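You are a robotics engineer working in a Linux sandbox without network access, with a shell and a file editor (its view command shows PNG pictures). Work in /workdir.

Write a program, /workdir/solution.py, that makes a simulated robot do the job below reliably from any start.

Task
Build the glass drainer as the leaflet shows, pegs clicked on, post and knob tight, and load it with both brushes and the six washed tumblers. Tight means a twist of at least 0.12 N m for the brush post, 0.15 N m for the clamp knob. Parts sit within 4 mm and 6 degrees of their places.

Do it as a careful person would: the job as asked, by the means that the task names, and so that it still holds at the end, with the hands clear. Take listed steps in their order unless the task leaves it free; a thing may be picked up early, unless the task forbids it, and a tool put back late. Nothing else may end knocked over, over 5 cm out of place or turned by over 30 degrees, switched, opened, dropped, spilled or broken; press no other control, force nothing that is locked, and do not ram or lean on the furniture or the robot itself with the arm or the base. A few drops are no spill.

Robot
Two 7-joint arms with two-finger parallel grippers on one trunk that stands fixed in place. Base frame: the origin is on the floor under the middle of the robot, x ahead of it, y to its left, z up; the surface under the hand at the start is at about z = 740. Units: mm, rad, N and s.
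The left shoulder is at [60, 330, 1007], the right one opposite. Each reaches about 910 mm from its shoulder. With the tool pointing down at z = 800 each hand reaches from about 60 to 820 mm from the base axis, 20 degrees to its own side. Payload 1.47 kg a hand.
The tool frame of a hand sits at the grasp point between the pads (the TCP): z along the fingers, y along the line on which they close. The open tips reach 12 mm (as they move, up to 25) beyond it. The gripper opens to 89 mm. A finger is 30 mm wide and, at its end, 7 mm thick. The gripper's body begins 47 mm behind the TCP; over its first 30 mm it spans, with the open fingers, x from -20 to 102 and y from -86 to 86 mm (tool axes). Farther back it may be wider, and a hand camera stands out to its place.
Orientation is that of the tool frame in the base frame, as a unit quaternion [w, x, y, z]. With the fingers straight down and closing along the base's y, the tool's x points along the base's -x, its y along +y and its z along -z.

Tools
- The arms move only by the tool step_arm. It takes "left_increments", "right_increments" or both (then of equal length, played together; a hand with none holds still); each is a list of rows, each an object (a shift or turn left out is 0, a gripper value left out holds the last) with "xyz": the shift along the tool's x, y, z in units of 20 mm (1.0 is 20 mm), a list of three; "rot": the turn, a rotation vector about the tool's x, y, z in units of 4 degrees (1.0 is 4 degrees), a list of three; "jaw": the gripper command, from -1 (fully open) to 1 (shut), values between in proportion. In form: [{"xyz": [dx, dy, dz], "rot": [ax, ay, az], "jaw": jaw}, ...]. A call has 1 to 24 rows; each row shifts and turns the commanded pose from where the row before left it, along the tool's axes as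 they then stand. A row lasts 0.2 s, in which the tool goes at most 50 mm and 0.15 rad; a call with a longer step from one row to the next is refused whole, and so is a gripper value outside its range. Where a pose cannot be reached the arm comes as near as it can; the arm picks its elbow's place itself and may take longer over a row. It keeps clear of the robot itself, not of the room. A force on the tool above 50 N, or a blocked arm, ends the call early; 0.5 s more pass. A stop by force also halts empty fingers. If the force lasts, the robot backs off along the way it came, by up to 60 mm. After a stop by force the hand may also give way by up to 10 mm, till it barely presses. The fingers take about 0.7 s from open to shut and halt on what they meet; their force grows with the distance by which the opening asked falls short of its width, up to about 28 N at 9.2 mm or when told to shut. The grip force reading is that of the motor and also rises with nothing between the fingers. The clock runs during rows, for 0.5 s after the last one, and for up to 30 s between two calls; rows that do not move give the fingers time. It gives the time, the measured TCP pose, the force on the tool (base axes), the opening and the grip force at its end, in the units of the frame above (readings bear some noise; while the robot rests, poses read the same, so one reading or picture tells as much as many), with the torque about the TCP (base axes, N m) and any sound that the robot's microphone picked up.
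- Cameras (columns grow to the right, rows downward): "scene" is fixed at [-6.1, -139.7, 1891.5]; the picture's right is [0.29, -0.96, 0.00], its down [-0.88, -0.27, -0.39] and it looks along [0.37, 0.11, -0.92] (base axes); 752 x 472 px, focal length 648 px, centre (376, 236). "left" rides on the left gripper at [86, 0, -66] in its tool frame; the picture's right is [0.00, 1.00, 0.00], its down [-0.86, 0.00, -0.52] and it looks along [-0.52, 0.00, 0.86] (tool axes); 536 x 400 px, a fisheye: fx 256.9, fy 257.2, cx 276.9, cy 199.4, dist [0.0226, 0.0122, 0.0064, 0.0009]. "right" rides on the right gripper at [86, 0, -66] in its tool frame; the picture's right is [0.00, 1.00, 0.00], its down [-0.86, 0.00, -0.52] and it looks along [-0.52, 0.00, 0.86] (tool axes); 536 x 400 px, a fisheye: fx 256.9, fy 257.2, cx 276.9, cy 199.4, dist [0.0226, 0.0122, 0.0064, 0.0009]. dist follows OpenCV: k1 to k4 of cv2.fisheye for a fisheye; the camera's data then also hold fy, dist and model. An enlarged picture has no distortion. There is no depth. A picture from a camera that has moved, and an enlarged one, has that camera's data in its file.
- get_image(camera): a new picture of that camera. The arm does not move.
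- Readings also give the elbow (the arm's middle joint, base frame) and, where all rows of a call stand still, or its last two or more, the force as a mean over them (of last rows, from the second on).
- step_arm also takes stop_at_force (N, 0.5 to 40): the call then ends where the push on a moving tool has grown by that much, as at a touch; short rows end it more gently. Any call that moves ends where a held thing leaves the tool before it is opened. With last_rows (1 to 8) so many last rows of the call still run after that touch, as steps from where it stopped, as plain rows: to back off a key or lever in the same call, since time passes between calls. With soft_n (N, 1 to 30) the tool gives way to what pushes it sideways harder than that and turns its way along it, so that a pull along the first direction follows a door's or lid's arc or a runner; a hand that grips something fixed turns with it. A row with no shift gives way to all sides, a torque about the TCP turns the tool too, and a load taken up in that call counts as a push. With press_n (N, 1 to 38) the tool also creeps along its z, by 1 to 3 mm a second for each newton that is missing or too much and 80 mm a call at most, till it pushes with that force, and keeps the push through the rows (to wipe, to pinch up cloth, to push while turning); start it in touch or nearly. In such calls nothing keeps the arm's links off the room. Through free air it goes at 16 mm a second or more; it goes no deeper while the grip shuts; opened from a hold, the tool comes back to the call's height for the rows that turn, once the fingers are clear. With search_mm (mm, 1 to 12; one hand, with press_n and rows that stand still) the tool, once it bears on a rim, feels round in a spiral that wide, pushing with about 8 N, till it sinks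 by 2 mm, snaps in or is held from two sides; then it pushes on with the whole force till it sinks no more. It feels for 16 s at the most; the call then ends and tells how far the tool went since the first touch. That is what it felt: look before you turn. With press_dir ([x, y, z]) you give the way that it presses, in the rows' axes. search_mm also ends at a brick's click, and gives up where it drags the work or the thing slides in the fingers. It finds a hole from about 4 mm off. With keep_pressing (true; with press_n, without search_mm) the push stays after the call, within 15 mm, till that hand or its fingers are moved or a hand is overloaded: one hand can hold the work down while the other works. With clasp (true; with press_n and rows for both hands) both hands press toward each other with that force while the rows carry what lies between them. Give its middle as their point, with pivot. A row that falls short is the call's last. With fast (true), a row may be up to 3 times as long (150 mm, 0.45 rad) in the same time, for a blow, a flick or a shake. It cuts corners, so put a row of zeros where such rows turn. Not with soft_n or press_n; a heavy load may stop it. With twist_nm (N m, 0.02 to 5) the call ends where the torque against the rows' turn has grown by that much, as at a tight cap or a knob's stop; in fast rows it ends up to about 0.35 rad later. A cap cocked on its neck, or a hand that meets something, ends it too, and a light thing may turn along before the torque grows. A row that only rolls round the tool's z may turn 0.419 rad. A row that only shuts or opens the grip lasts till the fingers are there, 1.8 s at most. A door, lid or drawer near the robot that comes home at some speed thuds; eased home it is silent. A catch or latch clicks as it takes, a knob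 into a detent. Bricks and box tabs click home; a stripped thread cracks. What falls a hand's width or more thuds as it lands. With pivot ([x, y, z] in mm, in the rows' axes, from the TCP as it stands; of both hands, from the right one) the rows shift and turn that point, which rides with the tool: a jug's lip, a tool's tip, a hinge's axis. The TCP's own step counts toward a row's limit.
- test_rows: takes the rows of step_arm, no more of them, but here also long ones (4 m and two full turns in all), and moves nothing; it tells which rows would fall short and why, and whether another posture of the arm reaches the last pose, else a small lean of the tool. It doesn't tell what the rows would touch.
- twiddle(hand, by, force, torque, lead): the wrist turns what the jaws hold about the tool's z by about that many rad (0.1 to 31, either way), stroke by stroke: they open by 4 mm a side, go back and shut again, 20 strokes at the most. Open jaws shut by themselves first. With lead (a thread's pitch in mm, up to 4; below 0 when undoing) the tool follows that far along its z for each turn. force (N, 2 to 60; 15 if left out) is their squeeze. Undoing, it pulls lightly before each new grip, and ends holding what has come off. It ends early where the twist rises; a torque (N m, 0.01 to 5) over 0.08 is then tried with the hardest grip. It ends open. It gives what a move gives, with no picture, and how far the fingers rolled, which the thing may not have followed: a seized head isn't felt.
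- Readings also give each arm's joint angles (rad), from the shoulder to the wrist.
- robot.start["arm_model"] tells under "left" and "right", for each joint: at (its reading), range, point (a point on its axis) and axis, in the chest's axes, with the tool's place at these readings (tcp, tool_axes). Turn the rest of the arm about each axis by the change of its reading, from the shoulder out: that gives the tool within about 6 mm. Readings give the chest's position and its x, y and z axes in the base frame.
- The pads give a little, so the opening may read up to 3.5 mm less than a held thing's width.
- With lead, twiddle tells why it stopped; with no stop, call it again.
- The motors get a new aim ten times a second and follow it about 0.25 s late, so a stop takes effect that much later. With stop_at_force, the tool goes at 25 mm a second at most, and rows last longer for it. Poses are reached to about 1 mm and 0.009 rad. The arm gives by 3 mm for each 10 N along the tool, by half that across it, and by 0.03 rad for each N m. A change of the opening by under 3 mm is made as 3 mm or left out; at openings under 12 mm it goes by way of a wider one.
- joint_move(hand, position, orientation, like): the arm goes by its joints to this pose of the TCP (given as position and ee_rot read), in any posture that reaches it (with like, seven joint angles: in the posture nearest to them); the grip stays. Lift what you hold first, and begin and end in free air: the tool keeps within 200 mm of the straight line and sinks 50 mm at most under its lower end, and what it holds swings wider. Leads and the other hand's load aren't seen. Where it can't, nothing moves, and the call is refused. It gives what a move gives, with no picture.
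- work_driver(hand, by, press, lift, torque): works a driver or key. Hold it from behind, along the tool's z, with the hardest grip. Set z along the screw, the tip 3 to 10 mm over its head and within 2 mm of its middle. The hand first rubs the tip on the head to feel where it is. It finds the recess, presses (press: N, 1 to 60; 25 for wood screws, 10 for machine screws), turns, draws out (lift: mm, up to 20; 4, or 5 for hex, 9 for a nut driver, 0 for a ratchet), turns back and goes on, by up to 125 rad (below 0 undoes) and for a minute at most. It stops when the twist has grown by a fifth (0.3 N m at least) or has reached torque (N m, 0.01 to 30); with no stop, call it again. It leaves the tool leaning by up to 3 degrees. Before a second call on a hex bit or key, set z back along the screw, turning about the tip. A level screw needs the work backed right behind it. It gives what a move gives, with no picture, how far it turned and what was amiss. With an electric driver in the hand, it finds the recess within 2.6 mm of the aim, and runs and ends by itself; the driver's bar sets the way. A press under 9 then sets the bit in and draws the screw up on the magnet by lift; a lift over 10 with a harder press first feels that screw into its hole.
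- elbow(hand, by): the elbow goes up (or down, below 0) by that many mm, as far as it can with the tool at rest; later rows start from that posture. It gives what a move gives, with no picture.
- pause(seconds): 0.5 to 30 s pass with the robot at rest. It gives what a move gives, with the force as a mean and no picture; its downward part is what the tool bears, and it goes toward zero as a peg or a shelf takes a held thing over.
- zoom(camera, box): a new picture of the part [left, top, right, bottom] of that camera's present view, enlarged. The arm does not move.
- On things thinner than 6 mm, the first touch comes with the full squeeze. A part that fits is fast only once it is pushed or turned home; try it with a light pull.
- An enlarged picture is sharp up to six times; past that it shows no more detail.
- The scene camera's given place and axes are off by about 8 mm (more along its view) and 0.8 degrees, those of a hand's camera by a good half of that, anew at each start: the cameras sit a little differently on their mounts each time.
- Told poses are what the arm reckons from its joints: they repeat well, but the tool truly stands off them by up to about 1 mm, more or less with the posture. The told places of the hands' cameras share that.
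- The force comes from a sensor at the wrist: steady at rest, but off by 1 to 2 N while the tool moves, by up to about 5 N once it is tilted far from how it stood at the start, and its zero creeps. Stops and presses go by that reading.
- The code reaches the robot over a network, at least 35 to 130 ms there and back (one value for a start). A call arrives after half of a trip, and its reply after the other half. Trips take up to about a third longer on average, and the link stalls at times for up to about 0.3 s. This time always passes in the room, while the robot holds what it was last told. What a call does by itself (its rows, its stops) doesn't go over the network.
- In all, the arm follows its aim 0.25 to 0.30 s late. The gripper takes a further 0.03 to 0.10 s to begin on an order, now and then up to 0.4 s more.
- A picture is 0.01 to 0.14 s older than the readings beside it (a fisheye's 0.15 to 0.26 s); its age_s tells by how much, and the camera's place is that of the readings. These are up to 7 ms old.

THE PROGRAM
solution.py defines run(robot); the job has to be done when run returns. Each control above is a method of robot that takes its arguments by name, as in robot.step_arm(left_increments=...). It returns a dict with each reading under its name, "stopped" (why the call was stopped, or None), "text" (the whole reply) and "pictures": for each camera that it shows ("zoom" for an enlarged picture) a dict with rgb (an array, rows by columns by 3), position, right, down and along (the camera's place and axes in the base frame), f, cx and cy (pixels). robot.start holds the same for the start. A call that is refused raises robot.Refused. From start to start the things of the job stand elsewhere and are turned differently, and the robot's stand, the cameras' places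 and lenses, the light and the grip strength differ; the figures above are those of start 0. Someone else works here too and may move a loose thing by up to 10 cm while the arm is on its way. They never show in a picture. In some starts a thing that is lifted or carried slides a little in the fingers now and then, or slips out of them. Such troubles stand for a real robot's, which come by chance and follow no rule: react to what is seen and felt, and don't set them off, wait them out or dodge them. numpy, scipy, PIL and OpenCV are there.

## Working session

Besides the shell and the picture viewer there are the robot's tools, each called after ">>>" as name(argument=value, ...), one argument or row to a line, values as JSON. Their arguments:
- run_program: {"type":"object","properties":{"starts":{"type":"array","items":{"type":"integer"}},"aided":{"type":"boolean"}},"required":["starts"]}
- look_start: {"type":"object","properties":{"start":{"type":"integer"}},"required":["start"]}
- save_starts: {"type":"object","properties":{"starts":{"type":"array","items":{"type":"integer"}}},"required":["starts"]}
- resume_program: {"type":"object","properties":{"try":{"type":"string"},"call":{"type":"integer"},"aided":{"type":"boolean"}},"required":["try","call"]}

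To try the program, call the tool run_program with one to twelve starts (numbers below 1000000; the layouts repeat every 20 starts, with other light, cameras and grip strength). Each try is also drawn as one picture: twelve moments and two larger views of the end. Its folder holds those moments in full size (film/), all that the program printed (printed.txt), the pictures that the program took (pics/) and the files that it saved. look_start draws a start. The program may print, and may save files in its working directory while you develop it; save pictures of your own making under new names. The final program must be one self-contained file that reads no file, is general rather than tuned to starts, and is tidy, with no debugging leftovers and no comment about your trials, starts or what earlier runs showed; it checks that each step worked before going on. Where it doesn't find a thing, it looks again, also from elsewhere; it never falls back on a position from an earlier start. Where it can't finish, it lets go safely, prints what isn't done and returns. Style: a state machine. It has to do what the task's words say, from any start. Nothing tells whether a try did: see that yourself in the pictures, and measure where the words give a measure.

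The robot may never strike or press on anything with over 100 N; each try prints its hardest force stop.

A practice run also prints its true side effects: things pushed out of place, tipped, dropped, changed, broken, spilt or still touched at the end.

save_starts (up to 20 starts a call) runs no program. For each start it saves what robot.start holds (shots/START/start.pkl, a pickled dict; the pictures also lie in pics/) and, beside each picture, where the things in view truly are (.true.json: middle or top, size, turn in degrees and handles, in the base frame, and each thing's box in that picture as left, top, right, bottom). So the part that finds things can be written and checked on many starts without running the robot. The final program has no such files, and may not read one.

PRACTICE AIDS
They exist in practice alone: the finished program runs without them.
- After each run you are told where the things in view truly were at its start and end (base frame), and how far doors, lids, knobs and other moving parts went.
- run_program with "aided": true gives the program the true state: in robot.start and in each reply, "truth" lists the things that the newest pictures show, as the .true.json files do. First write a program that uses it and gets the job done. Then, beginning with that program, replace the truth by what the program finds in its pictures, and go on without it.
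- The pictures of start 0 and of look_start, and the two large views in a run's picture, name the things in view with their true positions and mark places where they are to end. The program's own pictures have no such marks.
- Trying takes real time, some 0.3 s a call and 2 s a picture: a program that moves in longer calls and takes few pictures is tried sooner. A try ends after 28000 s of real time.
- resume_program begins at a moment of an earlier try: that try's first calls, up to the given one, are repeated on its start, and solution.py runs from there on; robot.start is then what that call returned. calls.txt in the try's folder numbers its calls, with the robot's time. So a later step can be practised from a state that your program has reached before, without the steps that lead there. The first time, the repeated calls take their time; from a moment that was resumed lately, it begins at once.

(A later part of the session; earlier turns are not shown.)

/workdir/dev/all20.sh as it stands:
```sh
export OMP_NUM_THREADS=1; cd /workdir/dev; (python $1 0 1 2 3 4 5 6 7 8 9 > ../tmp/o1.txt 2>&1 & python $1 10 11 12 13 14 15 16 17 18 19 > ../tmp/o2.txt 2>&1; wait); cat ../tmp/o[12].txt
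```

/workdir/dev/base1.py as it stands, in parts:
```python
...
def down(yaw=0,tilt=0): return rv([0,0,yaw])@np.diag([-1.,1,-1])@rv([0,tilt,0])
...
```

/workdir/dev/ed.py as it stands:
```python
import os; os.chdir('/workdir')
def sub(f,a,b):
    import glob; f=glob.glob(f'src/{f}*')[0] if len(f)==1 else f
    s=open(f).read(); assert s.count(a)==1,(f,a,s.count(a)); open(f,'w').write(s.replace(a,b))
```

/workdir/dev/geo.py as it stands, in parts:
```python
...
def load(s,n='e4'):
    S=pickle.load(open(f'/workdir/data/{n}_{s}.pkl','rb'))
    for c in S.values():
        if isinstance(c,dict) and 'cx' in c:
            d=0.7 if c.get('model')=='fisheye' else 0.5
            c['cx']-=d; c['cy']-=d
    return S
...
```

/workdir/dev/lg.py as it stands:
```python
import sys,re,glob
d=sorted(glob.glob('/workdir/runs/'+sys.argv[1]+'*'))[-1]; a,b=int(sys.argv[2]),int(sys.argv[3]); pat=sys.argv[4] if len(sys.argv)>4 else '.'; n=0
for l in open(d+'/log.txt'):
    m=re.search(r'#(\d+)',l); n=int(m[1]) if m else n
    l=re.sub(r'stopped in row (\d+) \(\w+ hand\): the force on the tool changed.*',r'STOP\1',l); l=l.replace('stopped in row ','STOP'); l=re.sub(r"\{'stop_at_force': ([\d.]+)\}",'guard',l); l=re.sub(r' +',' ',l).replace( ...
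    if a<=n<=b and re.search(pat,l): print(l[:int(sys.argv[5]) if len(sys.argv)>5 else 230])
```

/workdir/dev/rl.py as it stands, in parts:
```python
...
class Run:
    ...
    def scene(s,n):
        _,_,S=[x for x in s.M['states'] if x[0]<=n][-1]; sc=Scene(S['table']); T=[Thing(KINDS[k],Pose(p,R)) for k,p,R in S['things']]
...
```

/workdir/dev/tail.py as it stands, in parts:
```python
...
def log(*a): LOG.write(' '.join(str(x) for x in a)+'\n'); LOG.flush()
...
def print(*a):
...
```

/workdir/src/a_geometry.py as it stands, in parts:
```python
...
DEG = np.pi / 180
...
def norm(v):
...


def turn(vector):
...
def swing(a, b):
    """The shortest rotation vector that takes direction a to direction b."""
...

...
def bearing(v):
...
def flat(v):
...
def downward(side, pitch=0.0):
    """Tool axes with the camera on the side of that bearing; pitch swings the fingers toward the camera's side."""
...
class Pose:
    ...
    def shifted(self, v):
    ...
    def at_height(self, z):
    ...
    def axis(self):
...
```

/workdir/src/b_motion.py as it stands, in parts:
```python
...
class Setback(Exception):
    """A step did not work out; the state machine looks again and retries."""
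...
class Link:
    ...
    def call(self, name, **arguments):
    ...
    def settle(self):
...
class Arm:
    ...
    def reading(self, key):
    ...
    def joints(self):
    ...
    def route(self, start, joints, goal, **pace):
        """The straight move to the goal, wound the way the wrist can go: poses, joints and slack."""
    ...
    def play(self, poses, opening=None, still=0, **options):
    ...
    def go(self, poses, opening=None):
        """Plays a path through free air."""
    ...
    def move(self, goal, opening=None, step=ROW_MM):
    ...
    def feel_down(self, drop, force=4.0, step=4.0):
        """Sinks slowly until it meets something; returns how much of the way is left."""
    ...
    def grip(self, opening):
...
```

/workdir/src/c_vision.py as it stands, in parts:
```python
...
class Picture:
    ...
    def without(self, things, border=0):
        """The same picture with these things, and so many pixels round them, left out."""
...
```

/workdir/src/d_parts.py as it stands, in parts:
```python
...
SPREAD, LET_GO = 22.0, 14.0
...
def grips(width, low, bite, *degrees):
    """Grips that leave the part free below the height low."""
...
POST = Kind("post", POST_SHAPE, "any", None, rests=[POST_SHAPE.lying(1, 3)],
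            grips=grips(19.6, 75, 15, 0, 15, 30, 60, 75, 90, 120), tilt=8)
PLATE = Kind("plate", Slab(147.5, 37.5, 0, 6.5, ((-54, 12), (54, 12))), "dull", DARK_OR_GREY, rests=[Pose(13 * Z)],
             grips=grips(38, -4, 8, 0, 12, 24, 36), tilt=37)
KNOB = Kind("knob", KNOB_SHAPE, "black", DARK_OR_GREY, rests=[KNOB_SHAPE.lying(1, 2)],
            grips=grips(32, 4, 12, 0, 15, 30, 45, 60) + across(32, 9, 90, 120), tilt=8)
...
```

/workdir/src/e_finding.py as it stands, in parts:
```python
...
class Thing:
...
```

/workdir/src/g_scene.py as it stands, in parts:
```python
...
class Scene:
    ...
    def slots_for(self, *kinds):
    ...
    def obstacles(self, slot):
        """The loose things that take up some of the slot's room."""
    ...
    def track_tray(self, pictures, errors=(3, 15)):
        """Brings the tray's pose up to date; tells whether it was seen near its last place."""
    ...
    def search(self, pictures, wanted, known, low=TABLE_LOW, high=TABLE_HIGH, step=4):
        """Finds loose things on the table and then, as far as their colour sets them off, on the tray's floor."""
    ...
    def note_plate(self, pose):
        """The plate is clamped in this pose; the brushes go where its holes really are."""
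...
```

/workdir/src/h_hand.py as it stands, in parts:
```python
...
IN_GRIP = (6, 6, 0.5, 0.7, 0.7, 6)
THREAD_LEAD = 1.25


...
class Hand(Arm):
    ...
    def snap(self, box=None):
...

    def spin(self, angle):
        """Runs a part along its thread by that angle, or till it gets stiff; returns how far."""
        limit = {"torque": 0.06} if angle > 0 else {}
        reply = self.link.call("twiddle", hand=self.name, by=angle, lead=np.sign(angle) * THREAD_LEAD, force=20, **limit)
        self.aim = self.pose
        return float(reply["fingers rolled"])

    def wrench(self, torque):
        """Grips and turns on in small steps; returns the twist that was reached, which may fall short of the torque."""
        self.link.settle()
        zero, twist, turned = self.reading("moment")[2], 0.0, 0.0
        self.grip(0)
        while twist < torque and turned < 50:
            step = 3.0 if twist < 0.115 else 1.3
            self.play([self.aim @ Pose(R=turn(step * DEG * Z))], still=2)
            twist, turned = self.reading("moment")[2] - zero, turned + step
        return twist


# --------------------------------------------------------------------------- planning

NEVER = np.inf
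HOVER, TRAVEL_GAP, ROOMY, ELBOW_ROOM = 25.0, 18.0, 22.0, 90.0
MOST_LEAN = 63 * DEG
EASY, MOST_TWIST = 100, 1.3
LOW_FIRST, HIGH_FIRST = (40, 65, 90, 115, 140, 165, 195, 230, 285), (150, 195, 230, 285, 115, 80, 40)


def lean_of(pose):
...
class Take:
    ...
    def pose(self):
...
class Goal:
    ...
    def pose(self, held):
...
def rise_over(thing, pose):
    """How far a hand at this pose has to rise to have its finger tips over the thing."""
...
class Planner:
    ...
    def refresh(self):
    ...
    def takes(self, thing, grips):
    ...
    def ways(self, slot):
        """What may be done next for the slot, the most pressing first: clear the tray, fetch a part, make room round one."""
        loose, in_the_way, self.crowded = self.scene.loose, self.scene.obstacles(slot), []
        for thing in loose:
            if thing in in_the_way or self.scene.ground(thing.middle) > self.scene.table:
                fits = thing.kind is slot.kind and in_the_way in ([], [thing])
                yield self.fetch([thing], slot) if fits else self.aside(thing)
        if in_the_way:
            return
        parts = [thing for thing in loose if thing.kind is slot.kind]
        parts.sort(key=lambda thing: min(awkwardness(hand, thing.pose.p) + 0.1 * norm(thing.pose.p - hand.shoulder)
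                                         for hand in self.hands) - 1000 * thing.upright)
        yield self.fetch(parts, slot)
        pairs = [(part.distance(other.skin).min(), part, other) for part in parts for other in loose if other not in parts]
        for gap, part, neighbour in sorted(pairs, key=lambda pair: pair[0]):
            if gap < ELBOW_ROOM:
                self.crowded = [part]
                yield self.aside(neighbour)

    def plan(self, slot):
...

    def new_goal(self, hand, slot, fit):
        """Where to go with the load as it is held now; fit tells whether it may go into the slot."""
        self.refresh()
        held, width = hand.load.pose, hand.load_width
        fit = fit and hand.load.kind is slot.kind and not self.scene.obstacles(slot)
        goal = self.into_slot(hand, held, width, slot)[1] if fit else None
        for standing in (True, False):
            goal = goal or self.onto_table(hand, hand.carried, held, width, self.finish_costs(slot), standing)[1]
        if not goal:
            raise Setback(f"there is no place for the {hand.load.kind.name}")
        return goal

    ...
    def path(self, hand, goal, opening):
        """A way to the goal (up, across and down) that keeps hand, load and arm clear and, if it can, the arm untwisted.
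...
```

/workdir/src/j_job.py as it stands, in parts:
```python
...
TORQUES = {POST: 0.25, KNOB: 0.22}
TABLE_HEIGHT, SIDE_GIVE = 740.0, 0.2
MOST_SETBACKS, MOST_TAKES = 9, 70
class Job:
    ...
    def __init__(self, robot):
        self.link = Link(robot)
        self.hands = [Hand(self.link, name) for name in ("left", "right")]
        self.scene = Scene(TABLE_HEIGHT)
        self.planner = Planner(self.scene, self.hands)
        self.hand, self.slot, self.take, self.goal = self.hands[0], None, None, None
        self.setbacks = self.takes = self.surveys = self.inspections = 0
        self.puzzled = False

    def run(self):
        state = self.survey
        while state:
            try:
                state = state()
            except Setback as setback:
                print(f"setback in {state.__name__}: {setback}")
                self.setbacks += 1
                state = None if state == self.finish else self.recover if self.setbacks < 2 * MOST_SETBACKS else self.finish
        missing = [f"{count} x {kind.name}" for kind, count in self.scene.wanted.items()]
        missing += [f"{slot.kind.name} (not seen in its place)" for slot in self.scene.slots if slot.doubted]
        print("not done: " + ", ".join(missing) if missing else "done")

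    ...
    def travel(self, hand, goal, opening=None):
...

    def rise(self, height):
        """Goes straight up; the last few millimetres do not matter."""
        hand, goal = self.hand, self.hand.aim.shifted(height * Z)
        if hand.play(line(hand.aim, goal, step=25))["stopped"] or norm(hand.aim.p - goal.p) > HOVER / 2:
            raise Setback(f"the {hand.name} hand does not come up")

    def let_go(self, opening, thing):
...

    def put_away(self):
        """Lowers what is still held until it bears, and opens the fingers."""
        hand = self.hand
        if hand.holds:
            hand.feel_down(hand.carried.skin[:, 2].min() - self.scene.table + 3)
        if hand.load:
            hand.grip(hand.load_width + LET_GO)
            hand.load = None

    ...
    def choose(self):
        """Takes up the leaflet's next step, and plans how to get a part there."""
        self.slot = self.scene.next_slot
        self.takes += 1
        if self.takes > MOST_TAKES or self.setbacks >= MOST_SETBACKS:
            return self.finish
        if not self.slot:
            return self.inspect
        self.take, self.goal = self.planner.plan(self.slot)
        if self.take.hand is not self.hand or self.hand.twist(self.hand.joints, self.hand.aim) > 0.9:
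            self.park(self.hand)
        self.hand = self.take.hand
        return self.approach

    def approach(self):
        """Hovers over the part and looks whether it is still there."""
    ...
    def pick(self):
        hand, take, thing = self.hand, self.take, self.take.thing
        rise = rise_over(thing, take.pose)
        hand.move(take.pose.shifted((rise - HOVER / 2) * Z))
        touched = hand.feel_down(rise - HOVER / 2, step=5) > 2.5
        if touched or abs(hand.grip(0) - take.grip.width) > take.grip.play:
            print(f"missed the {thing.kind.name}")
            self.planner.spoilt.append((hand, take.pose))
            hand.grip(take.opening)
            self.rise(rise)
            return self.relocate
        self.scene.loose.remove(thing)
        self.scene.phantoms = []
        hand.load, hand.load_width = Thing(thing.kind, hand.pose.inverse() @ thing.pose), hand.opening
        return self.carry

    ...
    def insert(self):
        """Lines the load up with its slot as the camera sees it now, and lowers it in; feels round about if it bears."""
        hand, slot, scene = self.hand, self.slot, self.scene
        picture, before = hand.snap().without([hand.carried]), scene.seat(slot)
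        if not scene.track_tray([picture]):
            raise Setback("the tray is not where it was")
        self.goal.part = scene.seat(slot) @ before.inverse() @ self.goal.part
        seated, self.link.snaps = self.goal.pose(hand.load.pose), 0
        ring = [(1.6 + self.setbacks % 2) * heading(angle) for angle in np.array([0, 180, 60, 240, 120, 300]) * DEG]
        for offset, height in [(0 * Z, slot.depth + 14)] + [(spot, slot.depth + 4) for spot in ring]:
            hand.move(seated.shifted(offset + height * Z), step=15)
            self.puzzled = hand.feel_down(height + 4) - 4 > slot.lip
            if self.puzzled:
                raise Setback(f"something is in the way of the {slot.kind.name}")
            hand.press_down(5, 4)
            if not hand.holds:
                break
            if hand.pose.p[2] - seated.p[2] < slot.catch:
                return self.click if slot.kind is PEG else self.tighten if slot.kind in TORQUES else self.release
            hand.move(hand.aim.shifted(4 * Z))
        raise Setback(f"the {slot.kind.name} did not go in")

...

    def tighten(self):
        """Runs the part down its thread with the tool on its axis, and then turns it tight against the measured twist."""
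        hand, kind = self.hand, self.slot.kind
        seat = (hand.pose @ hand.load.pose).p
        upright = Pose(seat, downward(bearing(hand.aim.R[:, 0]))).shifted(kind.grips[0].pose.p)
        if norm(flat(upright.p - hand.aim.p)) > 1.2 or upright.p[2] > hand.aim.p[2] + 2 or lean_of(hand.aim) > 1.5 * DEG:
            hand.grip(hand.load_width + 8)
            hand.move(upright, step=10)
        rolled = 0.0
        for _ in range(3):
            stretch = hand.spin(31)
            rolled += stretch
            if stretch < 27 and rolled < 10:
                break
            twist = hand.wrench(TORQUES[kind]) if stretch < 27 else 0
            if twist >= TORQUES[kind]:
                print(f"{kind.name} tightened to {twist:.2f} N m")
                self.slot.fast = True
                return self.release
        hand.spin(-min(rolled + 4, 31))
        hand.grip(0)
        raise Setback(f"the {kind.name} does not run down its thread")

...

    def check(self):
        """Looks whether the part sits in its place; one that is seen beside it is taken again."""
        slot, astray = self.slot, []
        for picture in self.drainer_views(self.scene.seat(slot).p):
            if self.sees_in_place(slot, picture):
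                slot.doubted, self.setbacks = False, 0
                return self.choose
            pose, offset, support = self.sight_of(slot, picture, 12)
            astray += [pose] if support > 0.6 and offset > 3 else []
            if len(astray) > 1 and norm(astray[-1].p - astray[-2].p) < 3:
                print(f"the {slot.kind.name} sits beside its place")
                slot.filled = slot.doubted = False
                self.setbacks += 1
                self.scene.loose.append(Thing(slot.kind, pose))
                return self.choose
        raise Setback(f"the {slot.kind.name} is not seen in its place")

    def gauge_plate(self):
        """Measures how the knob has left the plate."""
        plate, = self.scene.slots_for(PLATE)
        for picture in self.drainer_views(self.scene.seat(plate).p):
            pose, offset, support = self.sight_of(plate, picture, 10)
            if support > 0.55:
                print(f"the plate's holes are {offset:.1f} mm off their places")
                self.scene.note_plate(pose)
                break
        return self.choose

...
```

View /workdir/tmp/a.png

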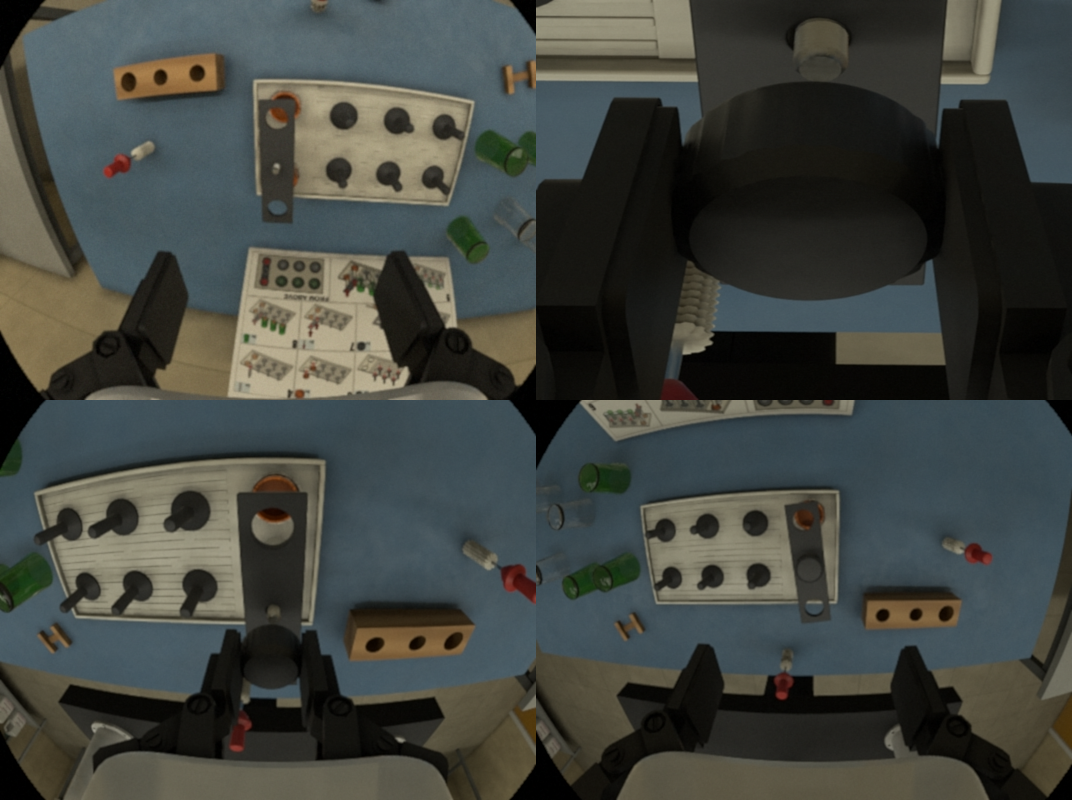

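```bash
cd /workdir; cat src/g_scene.py; sed -n 1,100p src/a_geometry.py; grep -n "^#\?73[0-9]\|^ *73[0-9]" runs/041_start49/calls.txt | head -5 | cut -c1-200
```

```text
# --------------------------------------------------------------------------- what stands on the table

TABLE_LOW, TABLE_HIGH = (130, -700), (1060, 700)
POST_SHOULDER = THREAD + 105.5 * Z
HOLES = [Pose([x, 0, PLATE.shape.length - 84]) for x, _ in PLATE.shape.holes]
ON_TRAY = (1.5, 1.5, 0.5, 0.01, 0.01, 0.4)
SURE = 0.55


class Slot:
    """A place in the drainer.

    The part goes down into it by depth. It has found the slot if it bears no higher than catch, and has just missed it
    if it bears no higher than lip. A filled slot is fast if its part is clicked on or clamped, and doubted if its part
    was not seen there.
    """

    def __init__(self, kind, place, depth, catch, lip):
        self.kind, self.place, self.depth, self.catch, self.lip = kind, place, depth, catch, lip
        self.filled = self.fast = self.doubted = False


def leaflet_steps():
    """The slots in the tray's frame, in the order of the leaflet."""
    plate = Pose(POST_SHOULDER, turn(np.pi / 2 * Z))
    return ([Slot(PEG, Pose(stud), 13, 11, 20) for stud in STUDS]
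            + [Slot(CUP, Pose(ring), 4, 3.2, 10) for ring in RINGS]
            + [Slot(POST, Pose(THREAD), 15, 11, 22), Slot(PLATE, plate, 20, 6, 26),
               Slot(KNOB, Pose(POST_SHOULDER + PLATE.shape.length * Z), 13, 11.5, 20)]
            + [Slot(BRUSH, plate @ hole, 84, 8, 90) for hole in HOLES]
            + [Slot(GREEN if stud[1] > 0 else CLEAR, Pose(stud), 57, 6, 14) for stud in STUDS])


def half_turned(pose):
    return pose @ Pose(R=turn(np.pi * Z))


def ring_support(tray, pictures):
    outline = joined(*[circle(level(ring, 14), radius) for ring in RINGS for radius in (25.7, 22.7)])
    return sum(Sight(picture, lambda x: picture.camera.inverse() @ tray, lambda eye: outline, None,
                     picture.hidden).support(None) for picture in pictures)


def stands_on(thing, other):
    if {thing.kind.shape, other.kind.shape} == {TUMBLER_SHAPE, PEG_SHAPE} and thing.upright and other.upright:
        return False
    return other.distance(level(thing.middle, other.pose.p[2]) + np.outer(np.arange(-20, 130, 4), Z)).min() < 3


def candidates_in(chart, wanted, freedom):
    things = [thing for kind, count in wanted.items() if count for rest in kind.rests
              for thing in chart.candidates(kind, rest, count + 3) if thing.score > 0.25]
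    for thing in things:
        thing.pose, thing.support = fit_pose(thing.kind, thing.pose, chart.pictures, 12 if thing.kind is PLATE else 8, freedom)
    return things


def sift(candidates, wanted, known):
    """The best candidates that do not stand in one another; wanted gives the number for each kind."""
    found = []
    for thing in sorted(candidates, key=lambda thing: -thing.score * thing.support):
        if (thing.support > 0.3 and thing.score * thing.support > 0.16
                and sum(other.kind is thing.kind for other in found) < wanted[thing.kind]
                and not any(stands_on(thing, other) or stands_on(other, thing) for other in known + found)):
            found.append(thing)
    return found


class Scene:
    """What is known of the table, the drainer and the loose parts; phantoms are finds that a close look has refuted."""

    def __init__(self, table):
        self.table, self.border = table, None
        self.tray = self.leaflet = None
        self.blocks, self.rails, self.loose, self.phantoms = [], [], [], []
        self.slots = leaflet_steps()

    def seat(self, slot):
        return self.tray.pose @ slot.place

    @property
    def fitted(self):
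        return [Thing(slot.kind, self.seat(slot)) for slot in self.slots if slot.filled]

    @property
    def next_slot(self):
        return next((slot for slot in self.slots if not slot.filled), None)

    @property
    def wanted(self):
        return Counter(slot.kind for slot in self.slots if not slot.filled)

    @property
    def tidy(self):
        """Whether all the parts that are still wanted have been found, and well away from the tray."""
        return sum(not self.by_tray(thing) for thing in self.loose) == sum(self.wanted.values())

    def slots_for(self, *kinds):
        return [slot for slot in self.slots if slot.kind in kinds]

    @property
    def things(self):
        return [thing for thing in (self.tray, self.leaflet) if thing] + self.blocks + self.rails + self.loose + self.fitted

    def obstacles(self, slot):
        """The loose things that take up some of the slot's room."""
        part = Thing(slot.kind, self.seat(slot))
        return [thing for thing in self.loose if part.distance(thing.skin).min() < 1]

    def inset(self, points):
        """How far within the table's border the points lie."""
        inward = unit(cross(Z, np.roll(self.border, -1, axis=0) - self.border))
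        return (points @ inward.T - (self.border * inward).sum(1)).min(-1)

    def ground(self, point):
        return self.table + FLOOR * (self.tray.kind.shape.covers(self.tray.pose.inverse()(point)))

    def settled(self, kind, pose):
        """The thing as it comes to rest on the table when it is let go in this pose."""
        side = bearing(pose.R[:, 0] if kind is PLATE else pose.axis)
        return Thing(kind, Pose(level(pose.p, self.table), turn(side * Z)) @ kind.rests[0 if pose.axis[2] > 0.8 else -1])

    def spot_tray(self, pictures):
        found = Chart(pictures, self.table, TABLE_LOW, TABLE_HIGH, 8).candidates(TRAY, Pose(), 1)
        if not found:
            raise Setback("the tray is not in sight")
        return found[0].pose

    def adopt_tray(self, pose, pictures):
        """Takes the tray's pose, with its x toward the end that has the rings."""
        self.tray = Thing(TRAY, max(pose, half_turned(pose), key=lambda end: ring_support(end, pictures)))
        self.table = pose.p[2]

    def track_tray(self, pictures, errors=(3, 15)):
        """Brings the tray's pose up to date; tells whether it was seen near its last place."""
        fast = [slot for slot in self.slots_for(PEG, PLATE) if slot.fast]
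        rims = [picture.without(self.fitted + self.loose) for picture in pictures]
        others = [Thing(slot.kind, self.seat(slot)) for slot in self.slots if slot.filled and slot not in fast]
        views = [picture.without(others) for picture in pictures]
        riders = [(slot.kind, slot.place, view) for slot in fast for view in views]
        for error in errors:
            pose, support = fit_pose(TRAY, self.tray.pose.at_height(self.table), rims, error, ON_TRAY, riders=riders)
            if support > 0.6:
                self.tray.pose = pose
                return True
        return False

    def refind_tray(self, pictures):
        if not self.track_tray(pictures):
            pose = self.spot_tray(pictures)
            self.tray.pose = max(pose, half_turned(pose), key=lambda end: end.R[:, 0] @ self.tray.pose.R[:, 0])
            if not self.track_tray(pictures, (20,)):
                raise Setback("the tray's outline is not to be made out")

    def find_leaflet(self, pictures):
        chart = Chart(pictures, self.table, TABLE_LOW, TABLE_HIGH, 8)
        self.border = chart.table_border()
        chart.allowed = (self.inset(chart.cells) > 0) & (self.tray.distance(chart.cells) > 10) & (chart.votes("table", 0) < 0.1)
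        found = chart.candidates(LEAFLET, Pose(), 3)
        for thing in found:
            facing = thing.pose if thing.pose.R[:, 1] @ thing.pose.p > 0 else half_turned(thing.pose)
            thing.pose, thing.support = fit_pose(LEAFLET, facing, pictures, 20)
        if not any(thing.support > 0.4 for thing in found):
            raise Setback("the leaflet is not in sight")
        self.leaflet = max(found, key=lambda thing: thing.support)

    def open_ground(self, points):
        """Whether the points lie on the table and not under or behind the leaflet."""
        local = self.leaflet.pose.inverse()(points)
        return (self.inset(points) > 0) & ((np.abs(local[..., 0]) > Tent.HALF[0]) | (local[..., 1] < Tent.FRONT[1]))

    def search(self, pictures, wanted, known, low=TABLE_LOW, high=TABLE_HIGH, step=4):
        """Finds loose things on the table and then, as far as their colour sets them off, on the tray's floor."""
        pictures, found = [picture.without([self.leaflet] + known) for picture in pictures], []
        for rise in (0, FLOOR):
            chart = Chart(pictures, self.table + rise, low, high, step)
            chart.allowed = self.open_ground(chart.cells) & (self.ground(chart.cells) == self.table + rise)
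            missing = {kind: count - sum(thing.kind is kind for thing in found) for kind, count in wanted.items()
                       if not rise or kind not in (BLOCK, POST, CLEAR)}
            candidates = [thing for thing in candidates_in(chart, missing, ASKEW if rise else ON_TOP) if self.credible(thing)]
            blocks = sift([thing for thing in candidates if thing.kind is BLOCK], missing, known)
            posts = self.posts_in(blocks, pictures) if missing.get(POST) else []
            missing[POST] = missing.get(POST, 0) - len(posts)
            found += blocks + posts + sift([thing for thing in candidates if thing.kind is not BLOCK], missing,
                                           known + found + blocks)
        return found

    def by_tray(self, thing):
        return self.tray.distance(level(thing.middle, self.table)) < 30

    def credible(self, thing):
        refuted = any(other.kind is thing.kind and norm(other.middle - thing.middle) < 15 for other in self.phantoms)
        return not refuted and (thing.support > SURE or not self.by_tray(thing))

    def strays(self, pictures, found):
        """Parts that have fallen on the drainer: into the next slot, or anywhere to hang or lean in any way."""
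        slot = self.next_slot
        pose, support = fit_pose(slot.kind, self.seat(slot).shifted(slot.catch / 2 * Z), pictures, 4, ASKEW)
        in_slot = support > SURE and norm(flat(pose.p - self.seat(slot).p)) < 4
        strays = [Thing(slot.kind, pose, 1.0, support)] if in_slot else []
        spots = self.tray.pose(np.mgrid[-184:185:8, -104:105:8, FLOOR:FLOOR + 1].reshape(3, -1).T)
        rims = [Thing(RIM, self.tray.pose @ Pose(point, turn(bearing(tangent) * Z)))
                for point, tangent in zip(*rectangle(*2 * TRAY.shape.half[:2] - 7, 0, 30))]
        for kind in (self.wanted - Counter(thing.kind for thing in found) | Counter([slot.kind])).elements():
            if isinstance(kind.shape, Solid):
                known = self.fitted + found + strays
                stray = trawl(kind, [picture.without(known + rims, 2) for picture in pictures], spots)
                strays += [stray] if stray.support > SURE else []
        return list(filter(self.credible, strays))

    def posts_in(self, blocks, pictures):
        fits = [fit_pose(POST, block.pose @ Pose([x, 0, 5.6]), pictures, 3) for block in blocks for x in (-60, 0, 60)]
        posts = [Thing(POST, pose, 1.0, support) for pose, support in fits if support > 0.42]
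        return sorted(filter(self.credible, posts), key=lambda post: -post.support)[:1]

    def take_stock(self, pictures, close=()):
        """Finds afresh all that is not yet in the drainer; close are pictures of the drainer from nearby."""
        if not self.leaflet:
            self.find_leaflet(pictures)
        doubted = [slot for slot in self.slots if slot.doubted]
        for slot in doubted:
            slot.filled = False
        found = self.search([*pictures, *close], {BLOCK: 1, **self.wanted}, self.fitted)
        self.blocks = [thing for thing in found if thing.kind is BLOCK] or self.blocks
        self.loose = [thing for thing in found if thing.kind is not BLOCK]
        if close and self.next_slot:
            self.loose = sift(self.loose + self.strays([*close, *pictures[2:4]], found), self.wanted, [])
        for slot in doubted:
            seated = [thing for thing in self.loose if thing.kind is slot.kind and norm(thing.pose.p - self.seat(slot).p) < 4]
            self.loose = [thing for thing in self.loose if thing not in seated]
            slot.filled = bool(seated) or sum(thing.kind is slot.kind for thing in self.loose) < self.wanted[slot.kind]
            slot.doubted = slot.filled and not seated
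        for thing in self.loose:
            self.note_rails(thing)

    def note_rails(self, thing):
        if thing.kind is PLATE and thing.pose.p[2] > self.ground(thing.pose.p) + 6:
            self.rails = [Thing(RAIL, thing.pose @ Pose(x * X)) for x in (-27.5, 27.5)]

    def note_plate(self, pose):
        """The plate is clamped in this pose; the brushes go where its holes really are."""
        plate, *brushes = self.slots_for(PLATE, BRUSH)
        plate.place, plate.fast = self.tray.pose.inverse() @ pose, True
        for slot, hole in zip(brushes, HOLES):
            slot.place = plate.place @ hole
import copy
import math
from collections import Counter
from functools import cached_property, lru_cache
from itertools import accumulate, islice

import cv2
import numpy as np
from scipy import fft, ndimage
from scipy.spatial.distance import cdist
from scipy.spatial.transform import Rotation

DEG = np.pi / 180
X, Y, Z = np.eye(3)


# --------------------------------------------------------------------------- geometry

def unit(v):
    v = np.asarray(v, float)
    return v / np.maximum(np.linalg.norm(v, axis=-1, keepdims=True), 1e-12)


def norm(v):
    return float(np.sqrt(np.vdot(v, v)))


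def turn(vector):
    x, y, z = map(float, vector)
    angle = max(math.hypot(x, y, z), 1e-9)
    a, b, c = math.sin(angle) / angle, (1 - math.cos(angle)) / angle ** 2, math.cos(angle)
    return np.array([[c + b * x * x, b * x * y - a * z, b * x * z + a * y],
                     [b * x * y + a * z, c + b * y * y, b * y * z - a * x],
                     [b * x * z - a * y, b * y * z + a * x, c + b * z * z]])


def turn_vector(matrix):
    return cv2.Rodrigues(matrix)[0][:, 0]


def cross(a, b):
    return a[..., [1, 2, 0]] * b[..., [2, 0, 1]] - a[..., [2, 0, 1]] * b[..., [1, 2, 0]]


def swing(a, b):
    """The shortest rotation vector that takes direction a to direction b."""
    axis = cross(a, b)
    if norm(axis) < 1e-9 and a @ b < 0:
        return np.pi * unit(cross(a, X if abs(a[0]) < 0.9 else Y))
    return unit(axis) * np.arctan2(norm(axis), a @ b)


def heading(angle):
    return np.array([np.cos(angle), np.sin(angle), 0.0])


def bearing(v):
    return np.arctan2(v[1], v[0])


def wrap(angle):
    return (angle + np.pi) % (2 * np.pi) - np.pi


def flat(v):
    return np.array([v[0], v[1], 0.0])


def level(v, z):
    return np.array([v[0], v[1], z])


def downward(side, pitch=0.0):
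    """Tool axes with the camera on the side of that bearing; pitch swings the fingers toward the camera's side."""
    return turn(Z * side) @ np.diag([1.0, -1.0, -1.0]) @ turn(Y * pitch)


class Pose:
    def __init__(self, p=(0, 0, 0), R=np.eye(3)):
        self.p, self.R = np.array(p, float), np.array(R, float)

    def __matmul__(self, other):
        return Pose(self.p + self.R @ other.p, self.R @ other.R)

    def __call__(self, points):
        return np.asarray(points, float) @ self.R.T + self.p

    def inverse(self):
        return Pose(-self.R.T @ self.p, self.R.T)

    def shifted(self, v):
        return Pose(self.p + v, self.R)

    def at_height(self, z):
        return Pose(level(self.p, z), self.R)

    @property
    def axis(self):
        return self.R[:, 2]

730:730 1597.3 s step_arm
731:731 1598.1 s step_arm
732:732 1631.7 s twiddle
733:733 1632.9 s pause
734:734 1634.2 s step_arm
```

```bash
cd /workdir/dev; cat > /tmp/e.py <<'E'
import sys; sys.path.insert(0,'/workdir/dev')
from ed import *
import re
s=open('/workdir/src/h_hand.py').read()
a=s.index('    def spin(self, angle):'); b=s.index('# --------------------------------------------------------------------------- planning')
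s=s[:a]+'''    def spin(self, angle):
        """Runs a part along its thread by that angle, or till it gets stiff or comes off; returns how far."""
        sense, limit, rolled = np.sign(angle), {"torque": 0.06} if angle > 0 else {}, 0.0
        for _ in range(8):
            reply = self.link.call("twiddle", hand=self.name, by=sense * min(abs(angle) - rolled, 31),
                                   lead=sense * THREAD_LEAD, force=20, **limit)
            rolled += abs(reply["fingers rolled"])
            if reply["stopped"] or self.holds or rolled > abs(angle) - 0.5:
                break
        self.aim = self.pose
        return rolled

    def wrench(self, torque):
        """Grips and turns on in small steps; returns the twist that was reached, which may fall short of the torque."""
        if self.chain.roll_sense * self.joints[6] > WRENCH_SWEEP:
            self.move(self.aim @ Pose(R=turn(-WRENCH_SWEEP * Z)))
        self.link.settle()
        zero, twist, turned = self.reading("moment")[2], 0.0, 0.0
        self.grip(0)
        while twist < torque and turned < WRENCH_SWEEP:
            step = (3.0 if twist < 0.115 else 1.3) * DEG
            self.play([self.aim @ Pose(R=turn(step * Z))], still=2)
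            twist, turned = self.reading("moment")[2] - zero, turned + step
        return twist


'''+s[b:]
s=s.replace('THREAD_LEAD = 1.25\n','THREAD_LEAD, WRENCH_SWEEP = 1.25, 80 * DEG\n')
open('/workdir/src/h_hand.py','w').write(s)
sub('h','''        loose, in_the_way, self.crowded = self.scene.loose, self.scene.obstacles(slot), []
''','''        loose, in_the_way, self.crowded = self.scene.loose, self.scene.obstacles(slot), []
''')
sub('h','''    def new_goal(self, hand, slot, fit):''','''    def regrip(self, slot):
        """The take of a part that is screwed on."""
        self.refresh()
        for _, take in self.takes(Thing(slot.kind, self.scene.seat(slot)), slot.kind.grips[:1]):
            return take
        raise Setback(f"the {slot.kind.name} is out of reach")

    def new_goal(self, hand, slot, fit):''')
sub('g','''    @property
    def wanted(self):''','''    @property
    def slack(self):
        """The slots whose parts are screwed on but not tight."""
        return [slot for slot in self.slots_for(POST, KNOB) if slot.filled and not slot.fast]

    @property
    def wanted(self):''')
s=open('/workdir/src/j_job.py').read()
a=s.index('    def tighten(self):'); b=s.index('    def check(self):')
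s=s[:a]+'''    def screw(self):
        """Runs the part down its thread till it is snug, with the tool on its axis."""
        hand, slot = self.hand, self.slot
        seat = (hand.pose @ hand.load.pose).p
        upright = Pose(seat, downward(bearing(hand.aim.R[:, 0]))).shifted(slot.kind.grips[0].pose.p)
        if norm(flat(upright.p - hand.aim.p)) > 1.2 or upright.p[2] > hand.aim.p[2] + 2 or lean_of(hand.aim) > 1.5 * DEG:
            hand.grip(hand.load_width + 8)
            hand.move(upright, step=10)
        if not LEAST_ROLL < hand.spin(MOST_ROLL) < MOST_ROLL - 1:
            hand.spin(-MOST_ROLL)
            hand.grip(0)
            raise Setback(f"the {slot.kind.name} does not run down its thread")
        self.leave_in_slot()
        return self.choose

    def regrip(self):
        """Brings the open fingers round the part that is screwed on."""
        hand, take = self.hand, self.take
        rise = rise_over(take.thing, take.pose)
        self.travel(hand, take.pose.shifted(rise * Z), take.opening)
        self.follow_tray(hand.snap())
        take.thing.pose, hand.load_width = self.scene.seat(self.slot), take.grip.width
        if not self.descend(take.pose, rise):
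            raise Setback(f"something is in the way to the {self.slot.kind.name}")
        return self.square if self.slot.kind is KNOB else self.tighten

    def square(self):
        """Slackens the knob, which may have dragged the plate round, and squares the plate up between the flat fingers."""
        hand, height = self.hand, self.take.pose.p[2]
        plate, = self.scene.slots_for(PLATE)
        self.squarings += 1
        hand.spin(-0.5)
        cost, take = self.planner.take(hand, Thing(PLATE, self.scene.seat(plate)), PLATE.grips[0])
        if cost < NEVER:
            hand.go(hand.route(hand.aim, hand.joints, take.pose.at_height(height))[0], take.opening)
            if hand.feel_down(height - take.pose.p[2]) < 2.5:
                hand.grip(0)
                hand.grip(take.opening)
            hand.move(take.pose.at_height(height))
        return self.tighten

    def tighten(self):
        """Turns the part on against the measured twist; if it still runs freely, spins it further down."""
        hand, slot = self.hand, self.slot
        twist = hand.wrench(TORQUES[slot.kind])
        if twist < TORQUES[slot.kind]:
            hand.spin(MOST_ROLL)
            self.leave_in_slot()
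            raise Setback(f"the {slot.kind.name} is not tight")
        print(f"{slot.kind.name} tightened to {twist:.2f} N m")
        slot.fast = True
        return self.release

    def release(self):
        slot = self.slot
        slot.doubted = not slot.fast
        self.leave_in_slot()
        if slot.doubted:
            return self.check
        self.setbacks = 0
        return self.gauge_plate if slot.kind is KNOB else self.choose

'''+s[b:]
open('/workdir/src/j_job.py','w').write(s)
sub('j','''                print(f"the plate's holes are {offset:.1f} mm off their places")
                self.scene.note_plate(pose)
                break
''','''                self.askew = norm(swing(pose.R[:, 0], self.scene.seat(plate).R[:, 0])) > 2.5 * DEG
                print(f"the plate's holes are {offset:.1f} mm off their places")
                if self.askew and self.squarings < 3:
                    self.slot.fast = False
                else:
                    self.scene.note_plate(pose)
                break
''')
sub('j','''    def put_away(self):''','''    def leave_in_slot(self):
        self.slot.filled = True
        self.let_go(self.hand.load_width + LET_GO, Thing(self.slot.kind, self.scene.seat(self.slot)))

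    def put_away(self):''')
sub('j','''    def rise(self, height):''','''    def follow_tray(self, picture):
        if not self.scene.track_tray([picture]):
            raise Setback("the tray is not where it was")

    def descend(self, pose, rise):
        """Feels its way down to the pose from that high over it; tells whether it got there untouched."""
        self.hand.move(pose.shifted((rise - HOVER / 2) * Z))
        return self.hand.feel_down(rise - HOVER / 2, step=5) < 2.5

    def rise(self, height):''')
sub('j','''        hand.move(take.pose.shifted((rise - HOVER / 2) * Z))
        touched = hand.feel_down(rise - HOVER / 2, step=5) > 2.5
        if touched or abs(''','''        if not self.descend(take.pose, rise) or abs(''')
sub('j','''        picture, before = hand.snap().without([hand.carried]), scene.seat(slot)
        if not scene.track_tray([picture]):
            raise Setback("the tray is not where it was")
''','''        before = scene.seat(slot)
        self.follow_tray(hand.snap().without([hand.carried]))
''')
sub('j','self.tighten if slot.kind in TORQUES else self.release','self.screw if slot.kind in TORQUES else self.release')
sub('j','''        self.slot = self.scene.next_slot
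''','''        self.slot = next(iter(self.scene.slack), self.scene.next_slot)
''')
sub('j','''        self.take, self.goal = self.planner.plan(self.slot)
''','''        if self.slot.filled:
            self.take = self.planner.regrip(self.slot)
        else:
            self.take, self.goal = self.planner.plan(self.slot)
''')
sub('j','''        return self.approach

''','''        return self.regrip if self.slot.filled else self.approach

''')
sub('j','''self.surveys = self.inspections = 0
        self.puzzled = False''','''self.surveys = self.squarings = self.inspections = 0
        self.puzzled = self.askew = False''')
sub('j','''        print("not done: "''','''        missing += [f"{slot.kind.name} (not tight)" for slot in self.scene.slack] + ["plate (askew)"] * self.askew
        print("not done: "''')
sub('j','TABLE_HEIGHT, SIDE_GIVE','LEAST_ROLL, MOST_ROLL = 10, 70\nTABLE_HEIGHT, SIDE_GIVE')
E
python /tmp/e.py; cd ..; python - <<'E'
import pickle
S=pickle.load(open('/workdir/runs/041_start49/start.pkl','rb')); print(S['arm_model']['right']['range'])
E
python dev/lg.py 041_start49 560 660 "== |twiddle|Mz" 160 | grep -v "Mz 0.0"; python dev/lg.py 041_start48 580 616 "" 200
```

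```text
[[-3.05433, 3.05433], [-2.02458, 2.05949], [-3.05433, 3.05433], [-0.05236, 3.15905], [-3.05433, 3.05433], [-1.65806, 3.10669], [-3.05433, 3.05433]]
== choose #560 t1132 real1626 peg
== approach #560 t1132 real1626 cup
== pick #563 t1138 real1634 cup
== carry #566 t1143 real1638 cup
== insert #569 t1148 real1644 cup
== release #573 t1153 real1654 cup
== check #575 t1156 real1658 cup
== choose #578 t1160 real1663 cup
== approach #578 t1160 real1664 cup
== pick #581 t1166 real1671 cup
== carry #584 t1170 real1676 cup
== insert #587 t1177 real1687 cup
== release #591 t1182 real1697 cup
== check #593 t1185 real1701 cup
== choose #596 t1189 real1707 cup
== approach #596 t1189 real1708 post
== pick #599 t1193 real1713 post
== carry #602 t1199 real1718 post
== insert #605 t1204 real1727 post
== tighten #609 t1209 real1738 post
 #633 t1333 3 R [536.9 -79.5 855.2] w 20.1 F [-0.3 0.4 -0.8] Mz 0.15
 #634 t1334 3 R [536.9 -79.5 855.2] w 20.1 F [-0.6 0.3 -0.4] Mz 0.14
 #635 t1335 3 R [536.9 -79.5 855.2] w 20.1 F [-0.4 0.4 -0.5] Mz 0.17
 #636 t1337 3 R [536.9 -79.5 855.2] w 20.1 F [0.1 0.4 -0.4] Mz 0.16
 #637 t1338 3 R [536.9 -79.5 855.2] w 20.1 F [-0.2 0.4 -0.4] Mz 0.16
 #638 t1339 3 R [536.9 -79.4 855.2] w 20.1 F [-0.1 0.4 -0.3] Mz 0.19
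 #639 t1340 3 R [536.9 -79.4 855.2] w 20.1 F [-0.1 0.9 -0.5] Mz 0.18
 #640 t1342 3 R [536.9 -79.2 855.2] w 20.1 F [-0.1 1.2 -0.5] Mz 0.19
 #641 t1343 3 R [536.9 -79. 855.2] w 20.1 F [-0.1 1.3 -0.5] Mz 0.19
 #642 t1344 3 R [537. -78.9 855.] w 20.1 F [-0.3 1.7 -0.4] Mz 0.16
 #643 t1345 3 R [536.8 -78.7 855.] w 19.5 F [1.2 2.7 -0.4] Mz 0.13
 #644 t1346 3 R [537. -78.4 855.] w 19.5 F [0. 3.2 -0.2] Mz 0.13
 #645 t1348 3 R [537. -78.7 855.] w 19.5 F [1.2 2.6 -0.5] Mz 0.21
 #646 t1349 3 R [537. -78.8 855.] w 19.1 F [1.3 3.3 -0.4] Mz 0.22
 #647 t1350 3 R [537. -78.9 855.] w 19.1 F [1.5 3.4 -0.5] Mz 0.22
 #648 t1351 3 R [537. -78.9 855.] w 19.1 F [1.1 3.6 -0.8] Mz 0.22
 #649 t1352 3 R [537. -79. 855.] w 19.1 F [1. 3.6 -0.5] Mz 0.22
 #650 t1354 3 R [537. -79. 855.] w 19.1 F [1. 3.7 -0.5] Mz 0.22
 #651 t1355 3 R [536.9 -79.1 855.1] w 19.1 F [1.5 3.4 -0.4] Mz 0.23
 #652 t1356 3 R [537. -79. 855.1] w 19.1 F [0.3 1.2 -0.5] Mz 0.20
 #653 t1357 3 R [536.9 -79.2 855.] w 19.1 F [1.4 2. -0.3] Mz 0.29
== release #653 t1357 real1963 post
== choose #655 t1360 real1965 post
== approach #657 t1367 real1971 plate
== pick #660 t1374 real1976 plate
== choose #581 t1258 real2073 clear tumbler
 plan left pitch 0 [724.1 337.1 739.9] -> [557.5 93.2 750.7] slot
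== approach #581 t1258 real2073 clear tumbler
 #582 t1262 14 L [724.7 337.5 872.4] w 72.8 F [1.1 0.1 0.1]
 fit 90 clear tumbler pic90 e10 sup 0.64 tool-d [-1.1 -1.3 -0.] mid [-1.1 -1.3 -0.] rot [-0. 0. 2.7] at [723. 338.3 739.9]
== pick #584 t1263 real2078 clear tumbler
 #585 t1264 1 L [722.9 338.6 860.5] w 72.8 F [0.8 -0.2 0.3]
 #586 t1266 9 L guard [722.5 337.6 817.4] w 72.8 F [0.8 -0.2 0.1]
 #587 t1268 1 L [722.5 337.8 817.4] w 50.8 F [0.8 -0.3 0.]
== carry #587 t1268 real2083 clear tumbler
 #588 t1270 24 L [722.6 337.9 923.] w 13.3 F [0.9 -0.1 0.2] STOP5
!! setback the left arm did not get there: STOP5 (left hand): the held thing left the tool; the commanded pose is now the measured one
>> setback in carry: the left arm did not get there: STOP5 (left hand): the held thing left the tool; the commanded pose is now the measured one
== recover #588 t1270 real2085 clear tumbler
 #589 t1271 1 L [722.8 338.3 923.] w 65.3 F [1. -0.3 0.]
== survey #589 t1271 real2086 clear tumbler
 #590 t1274 13 L [489.6 670. 1039.8] w 65.3 F [1.1 -0.4 -0.1]
 #591 t1277 11 L [349.8 316.5 1079.7] w 88.7 F [0.9 -0.2 -0.2]
 #595 t1280 6 L [479.4 247.7 1079.7] w 88.7 F [1. -0.4 0.4]
 #599 t1284 8 L [700.6 406.5 1070.1] w 88.7 F [1.2 -0.4 0.1]
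 #603 t1288 10 L [429.8 527.3 1060.6] w 88.7 F [1.2 -0.2 0.2]
 #607 t1292 8 L [490. 669.6 1040.7] w 88.7 F [1.1 -0.2 0.1]
 fit 91 tray pic91 e3 sup 0.98 tool-d [0. 0. -0.4] mid [0. 0. -0.4] rot [0. 0. -0.] at [600.3 49.9 740.3]
 found cle(751,473,740):0.59/0.69 cle_(739,345,769):0.67/0.61 blo(476,-243,740):0.93/0.94
== choose #607 t1292 real2116 clear tumbler
 plan left pitch 15 [750.8 473.4 739.9] -> [557.5 93.1 751.1] slot
== approach #607 t1292 real2116 clear tumbler
 #608 t1298 16 L [749.8 473.9 876.] w 72.8 F [1. -0.2 0.3]
 fit 92 clear tumbler pic99 e10 sup 0.64 tool-d [-0.8 -2.3 -0.2] mid [-0.8 -2.3 -0.2] rot [2.8 -0. -10.4] at [750.9 475.9 739.9]
== pick #610 t1299 real2124 clear tumbler
 #611 t1301 4 L [749. 476.7 862.7] w 72.8 F [1.1 -0.1 0.3]
 #612 t1303 9 L guard [748.7 476.5 820.4] w 72.8 F [0.9 -0.1 0.3]
 #613 t1305 1 L [748.5 476.5 820.3] w 51.2 F [0.8 -0.4 0.2]
== carry #613 t1305 real2130 clear tumbler
 #614 t1306 24 L [748.5 476.7 926.3] w 0.0 F [1.2 0. -0.2] STOP5
!! setback the left arm did not get there: STOP5 (left hand): the held thing left the tool; the commanded pose is now the measured one
>> setback in carry: the left arm did not get there: STOP5 (left hand): the held thing left the tool; the commanded pose is now the measured one
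== recover #614 t1306 real2133 clear tumbler
 #615 t1308 1 L [748.1 476.9 926.6] w 65.3 F [0.9 -0.4 0.1]
== survey #615 t1308 real2134 clear tumbler
 #616 t1311 11 L [490.3 670.1 1040.6] w 65.3 F [0.9 -0.1 0.3]
```

```bash
cd /workdir; for r in runs/039* runs/041_*; do python - $r <<'E'
import sys,re
L=open(sys.argv[1]+'/log.txt').read().split('\n'); out=[];cur=None
for l in L:
    if 'the twist at the fingers' in l: cur=[]
    elif cur is not None and 'Mz' in l: cur.append(re.search(r'Mz (\S+)',l)[1][-2:]+('/'+re.search(r' w (\S+)',l)[1] if len(cur)%6==1 else ''))
    elif cur is not None and 'tightened' in l: print(sys.argv[1][5:],l[3:7],' '.join(cur)); cur=None
E
done
```

```text
(no output)
```

```bash
cd /workdir; for r in runs/039* runs/041_*; do python - $r <<'E'
import sys,re
L=open(sys.argv[1]+'/log.txt').read().split('\n'); out=[];cur=None
for l in L:
    if 'twiddle' in l and 'twist at the' in l: cur=[]
    elif cur is not None and 'Mz' in l: cur.append(re.search(r'Mz (\S+)',l)[1][-2:]+('/'+re.search(r' w (\S+)',l)[1] if len(cur)%6==1 else ''))
    elif cur is not None and 'tightened' in l: print(sys.argv[1][5:],l[3:7],' '.join(cur)); cur=None
E
done
```

```text
039_start44 post 02 14/20.1 14 15 16 17 17 15/20.1 16 14 14 14 15 18/19.5 18 20 18 20 22 20/19.1 18 22 21 19 28
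039_start44 knob 02 17/30.7 19 20 17 19 19 18/30.7 23 25
039_start45 post 00 18/19.1 20 22 19 21 21 26/19.1
039_start45 knob 01 17/31.5 19 17 17 18 20 22/31.5 23
039_start47 post 02 20/19.2 21 19 19 19 28
039_start47 knob 01 06/31.7 08 12 11 13 12 10/31.4 09 12 16 20 20 18/30.7 22
039_start60 post 01 13/20.0 12 13 16 16 18 18/20.0 17 13 13 11 09 09/19.5 17 14 20 18 18 21/19.2 20 20 16 27
039_start60 knob 02 05/31.2 05 11 10 12 18 15/31.2 19 20 20 24
041_start48 post 01 08/19.6 09 14 14 14 17 17/19.2 18 20 18 19 18 20/19.2 19 20 20 27
041_start48 knob 02 07/31.3 09 13 13 13 17 12/30.8 17 21 21 26
041_start49 post 02 15/20.1 14 17 16 16 19 18/20.1 19 19 16 13 13 21/19.5 22 22 22 22 22 23/19.1 20 29
041_start49 knob 02 17/30.7 16 18 20 24
041_start50 post 03 06/20.0 08 03 11 11 12 13/19.6 14 16 15 17 17 20/19.2 18 19 19 18 19 23/19.2
041_start50 knob 01 14/32.1 15 16 15 17 16 15/32.1 18 21 23
041_start51 post 01 13/19.1 15 14 16 17 17 20/19.1 21 21 18 21 20 26/19.1
041_start51 knob 01 14/31.5 11 14 17 17 01 16/31.5 14 14 22
041_start52 post 02 09/19.6 07 11 13 14 15 16/19.6 17 18 18 20 22 21/19.2 22 22 20 21 22 27/19.2
041_start52 knob 04 19/31.4 18 20 21 20 20 21/31.4 20 30
041_start53 post 02 15/19.2 18 17 19 18 21 24/19.2 22 23 22 23 22 31/19.2
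041_start53 knob 03 14/31.5 17 18 19 23 25
```

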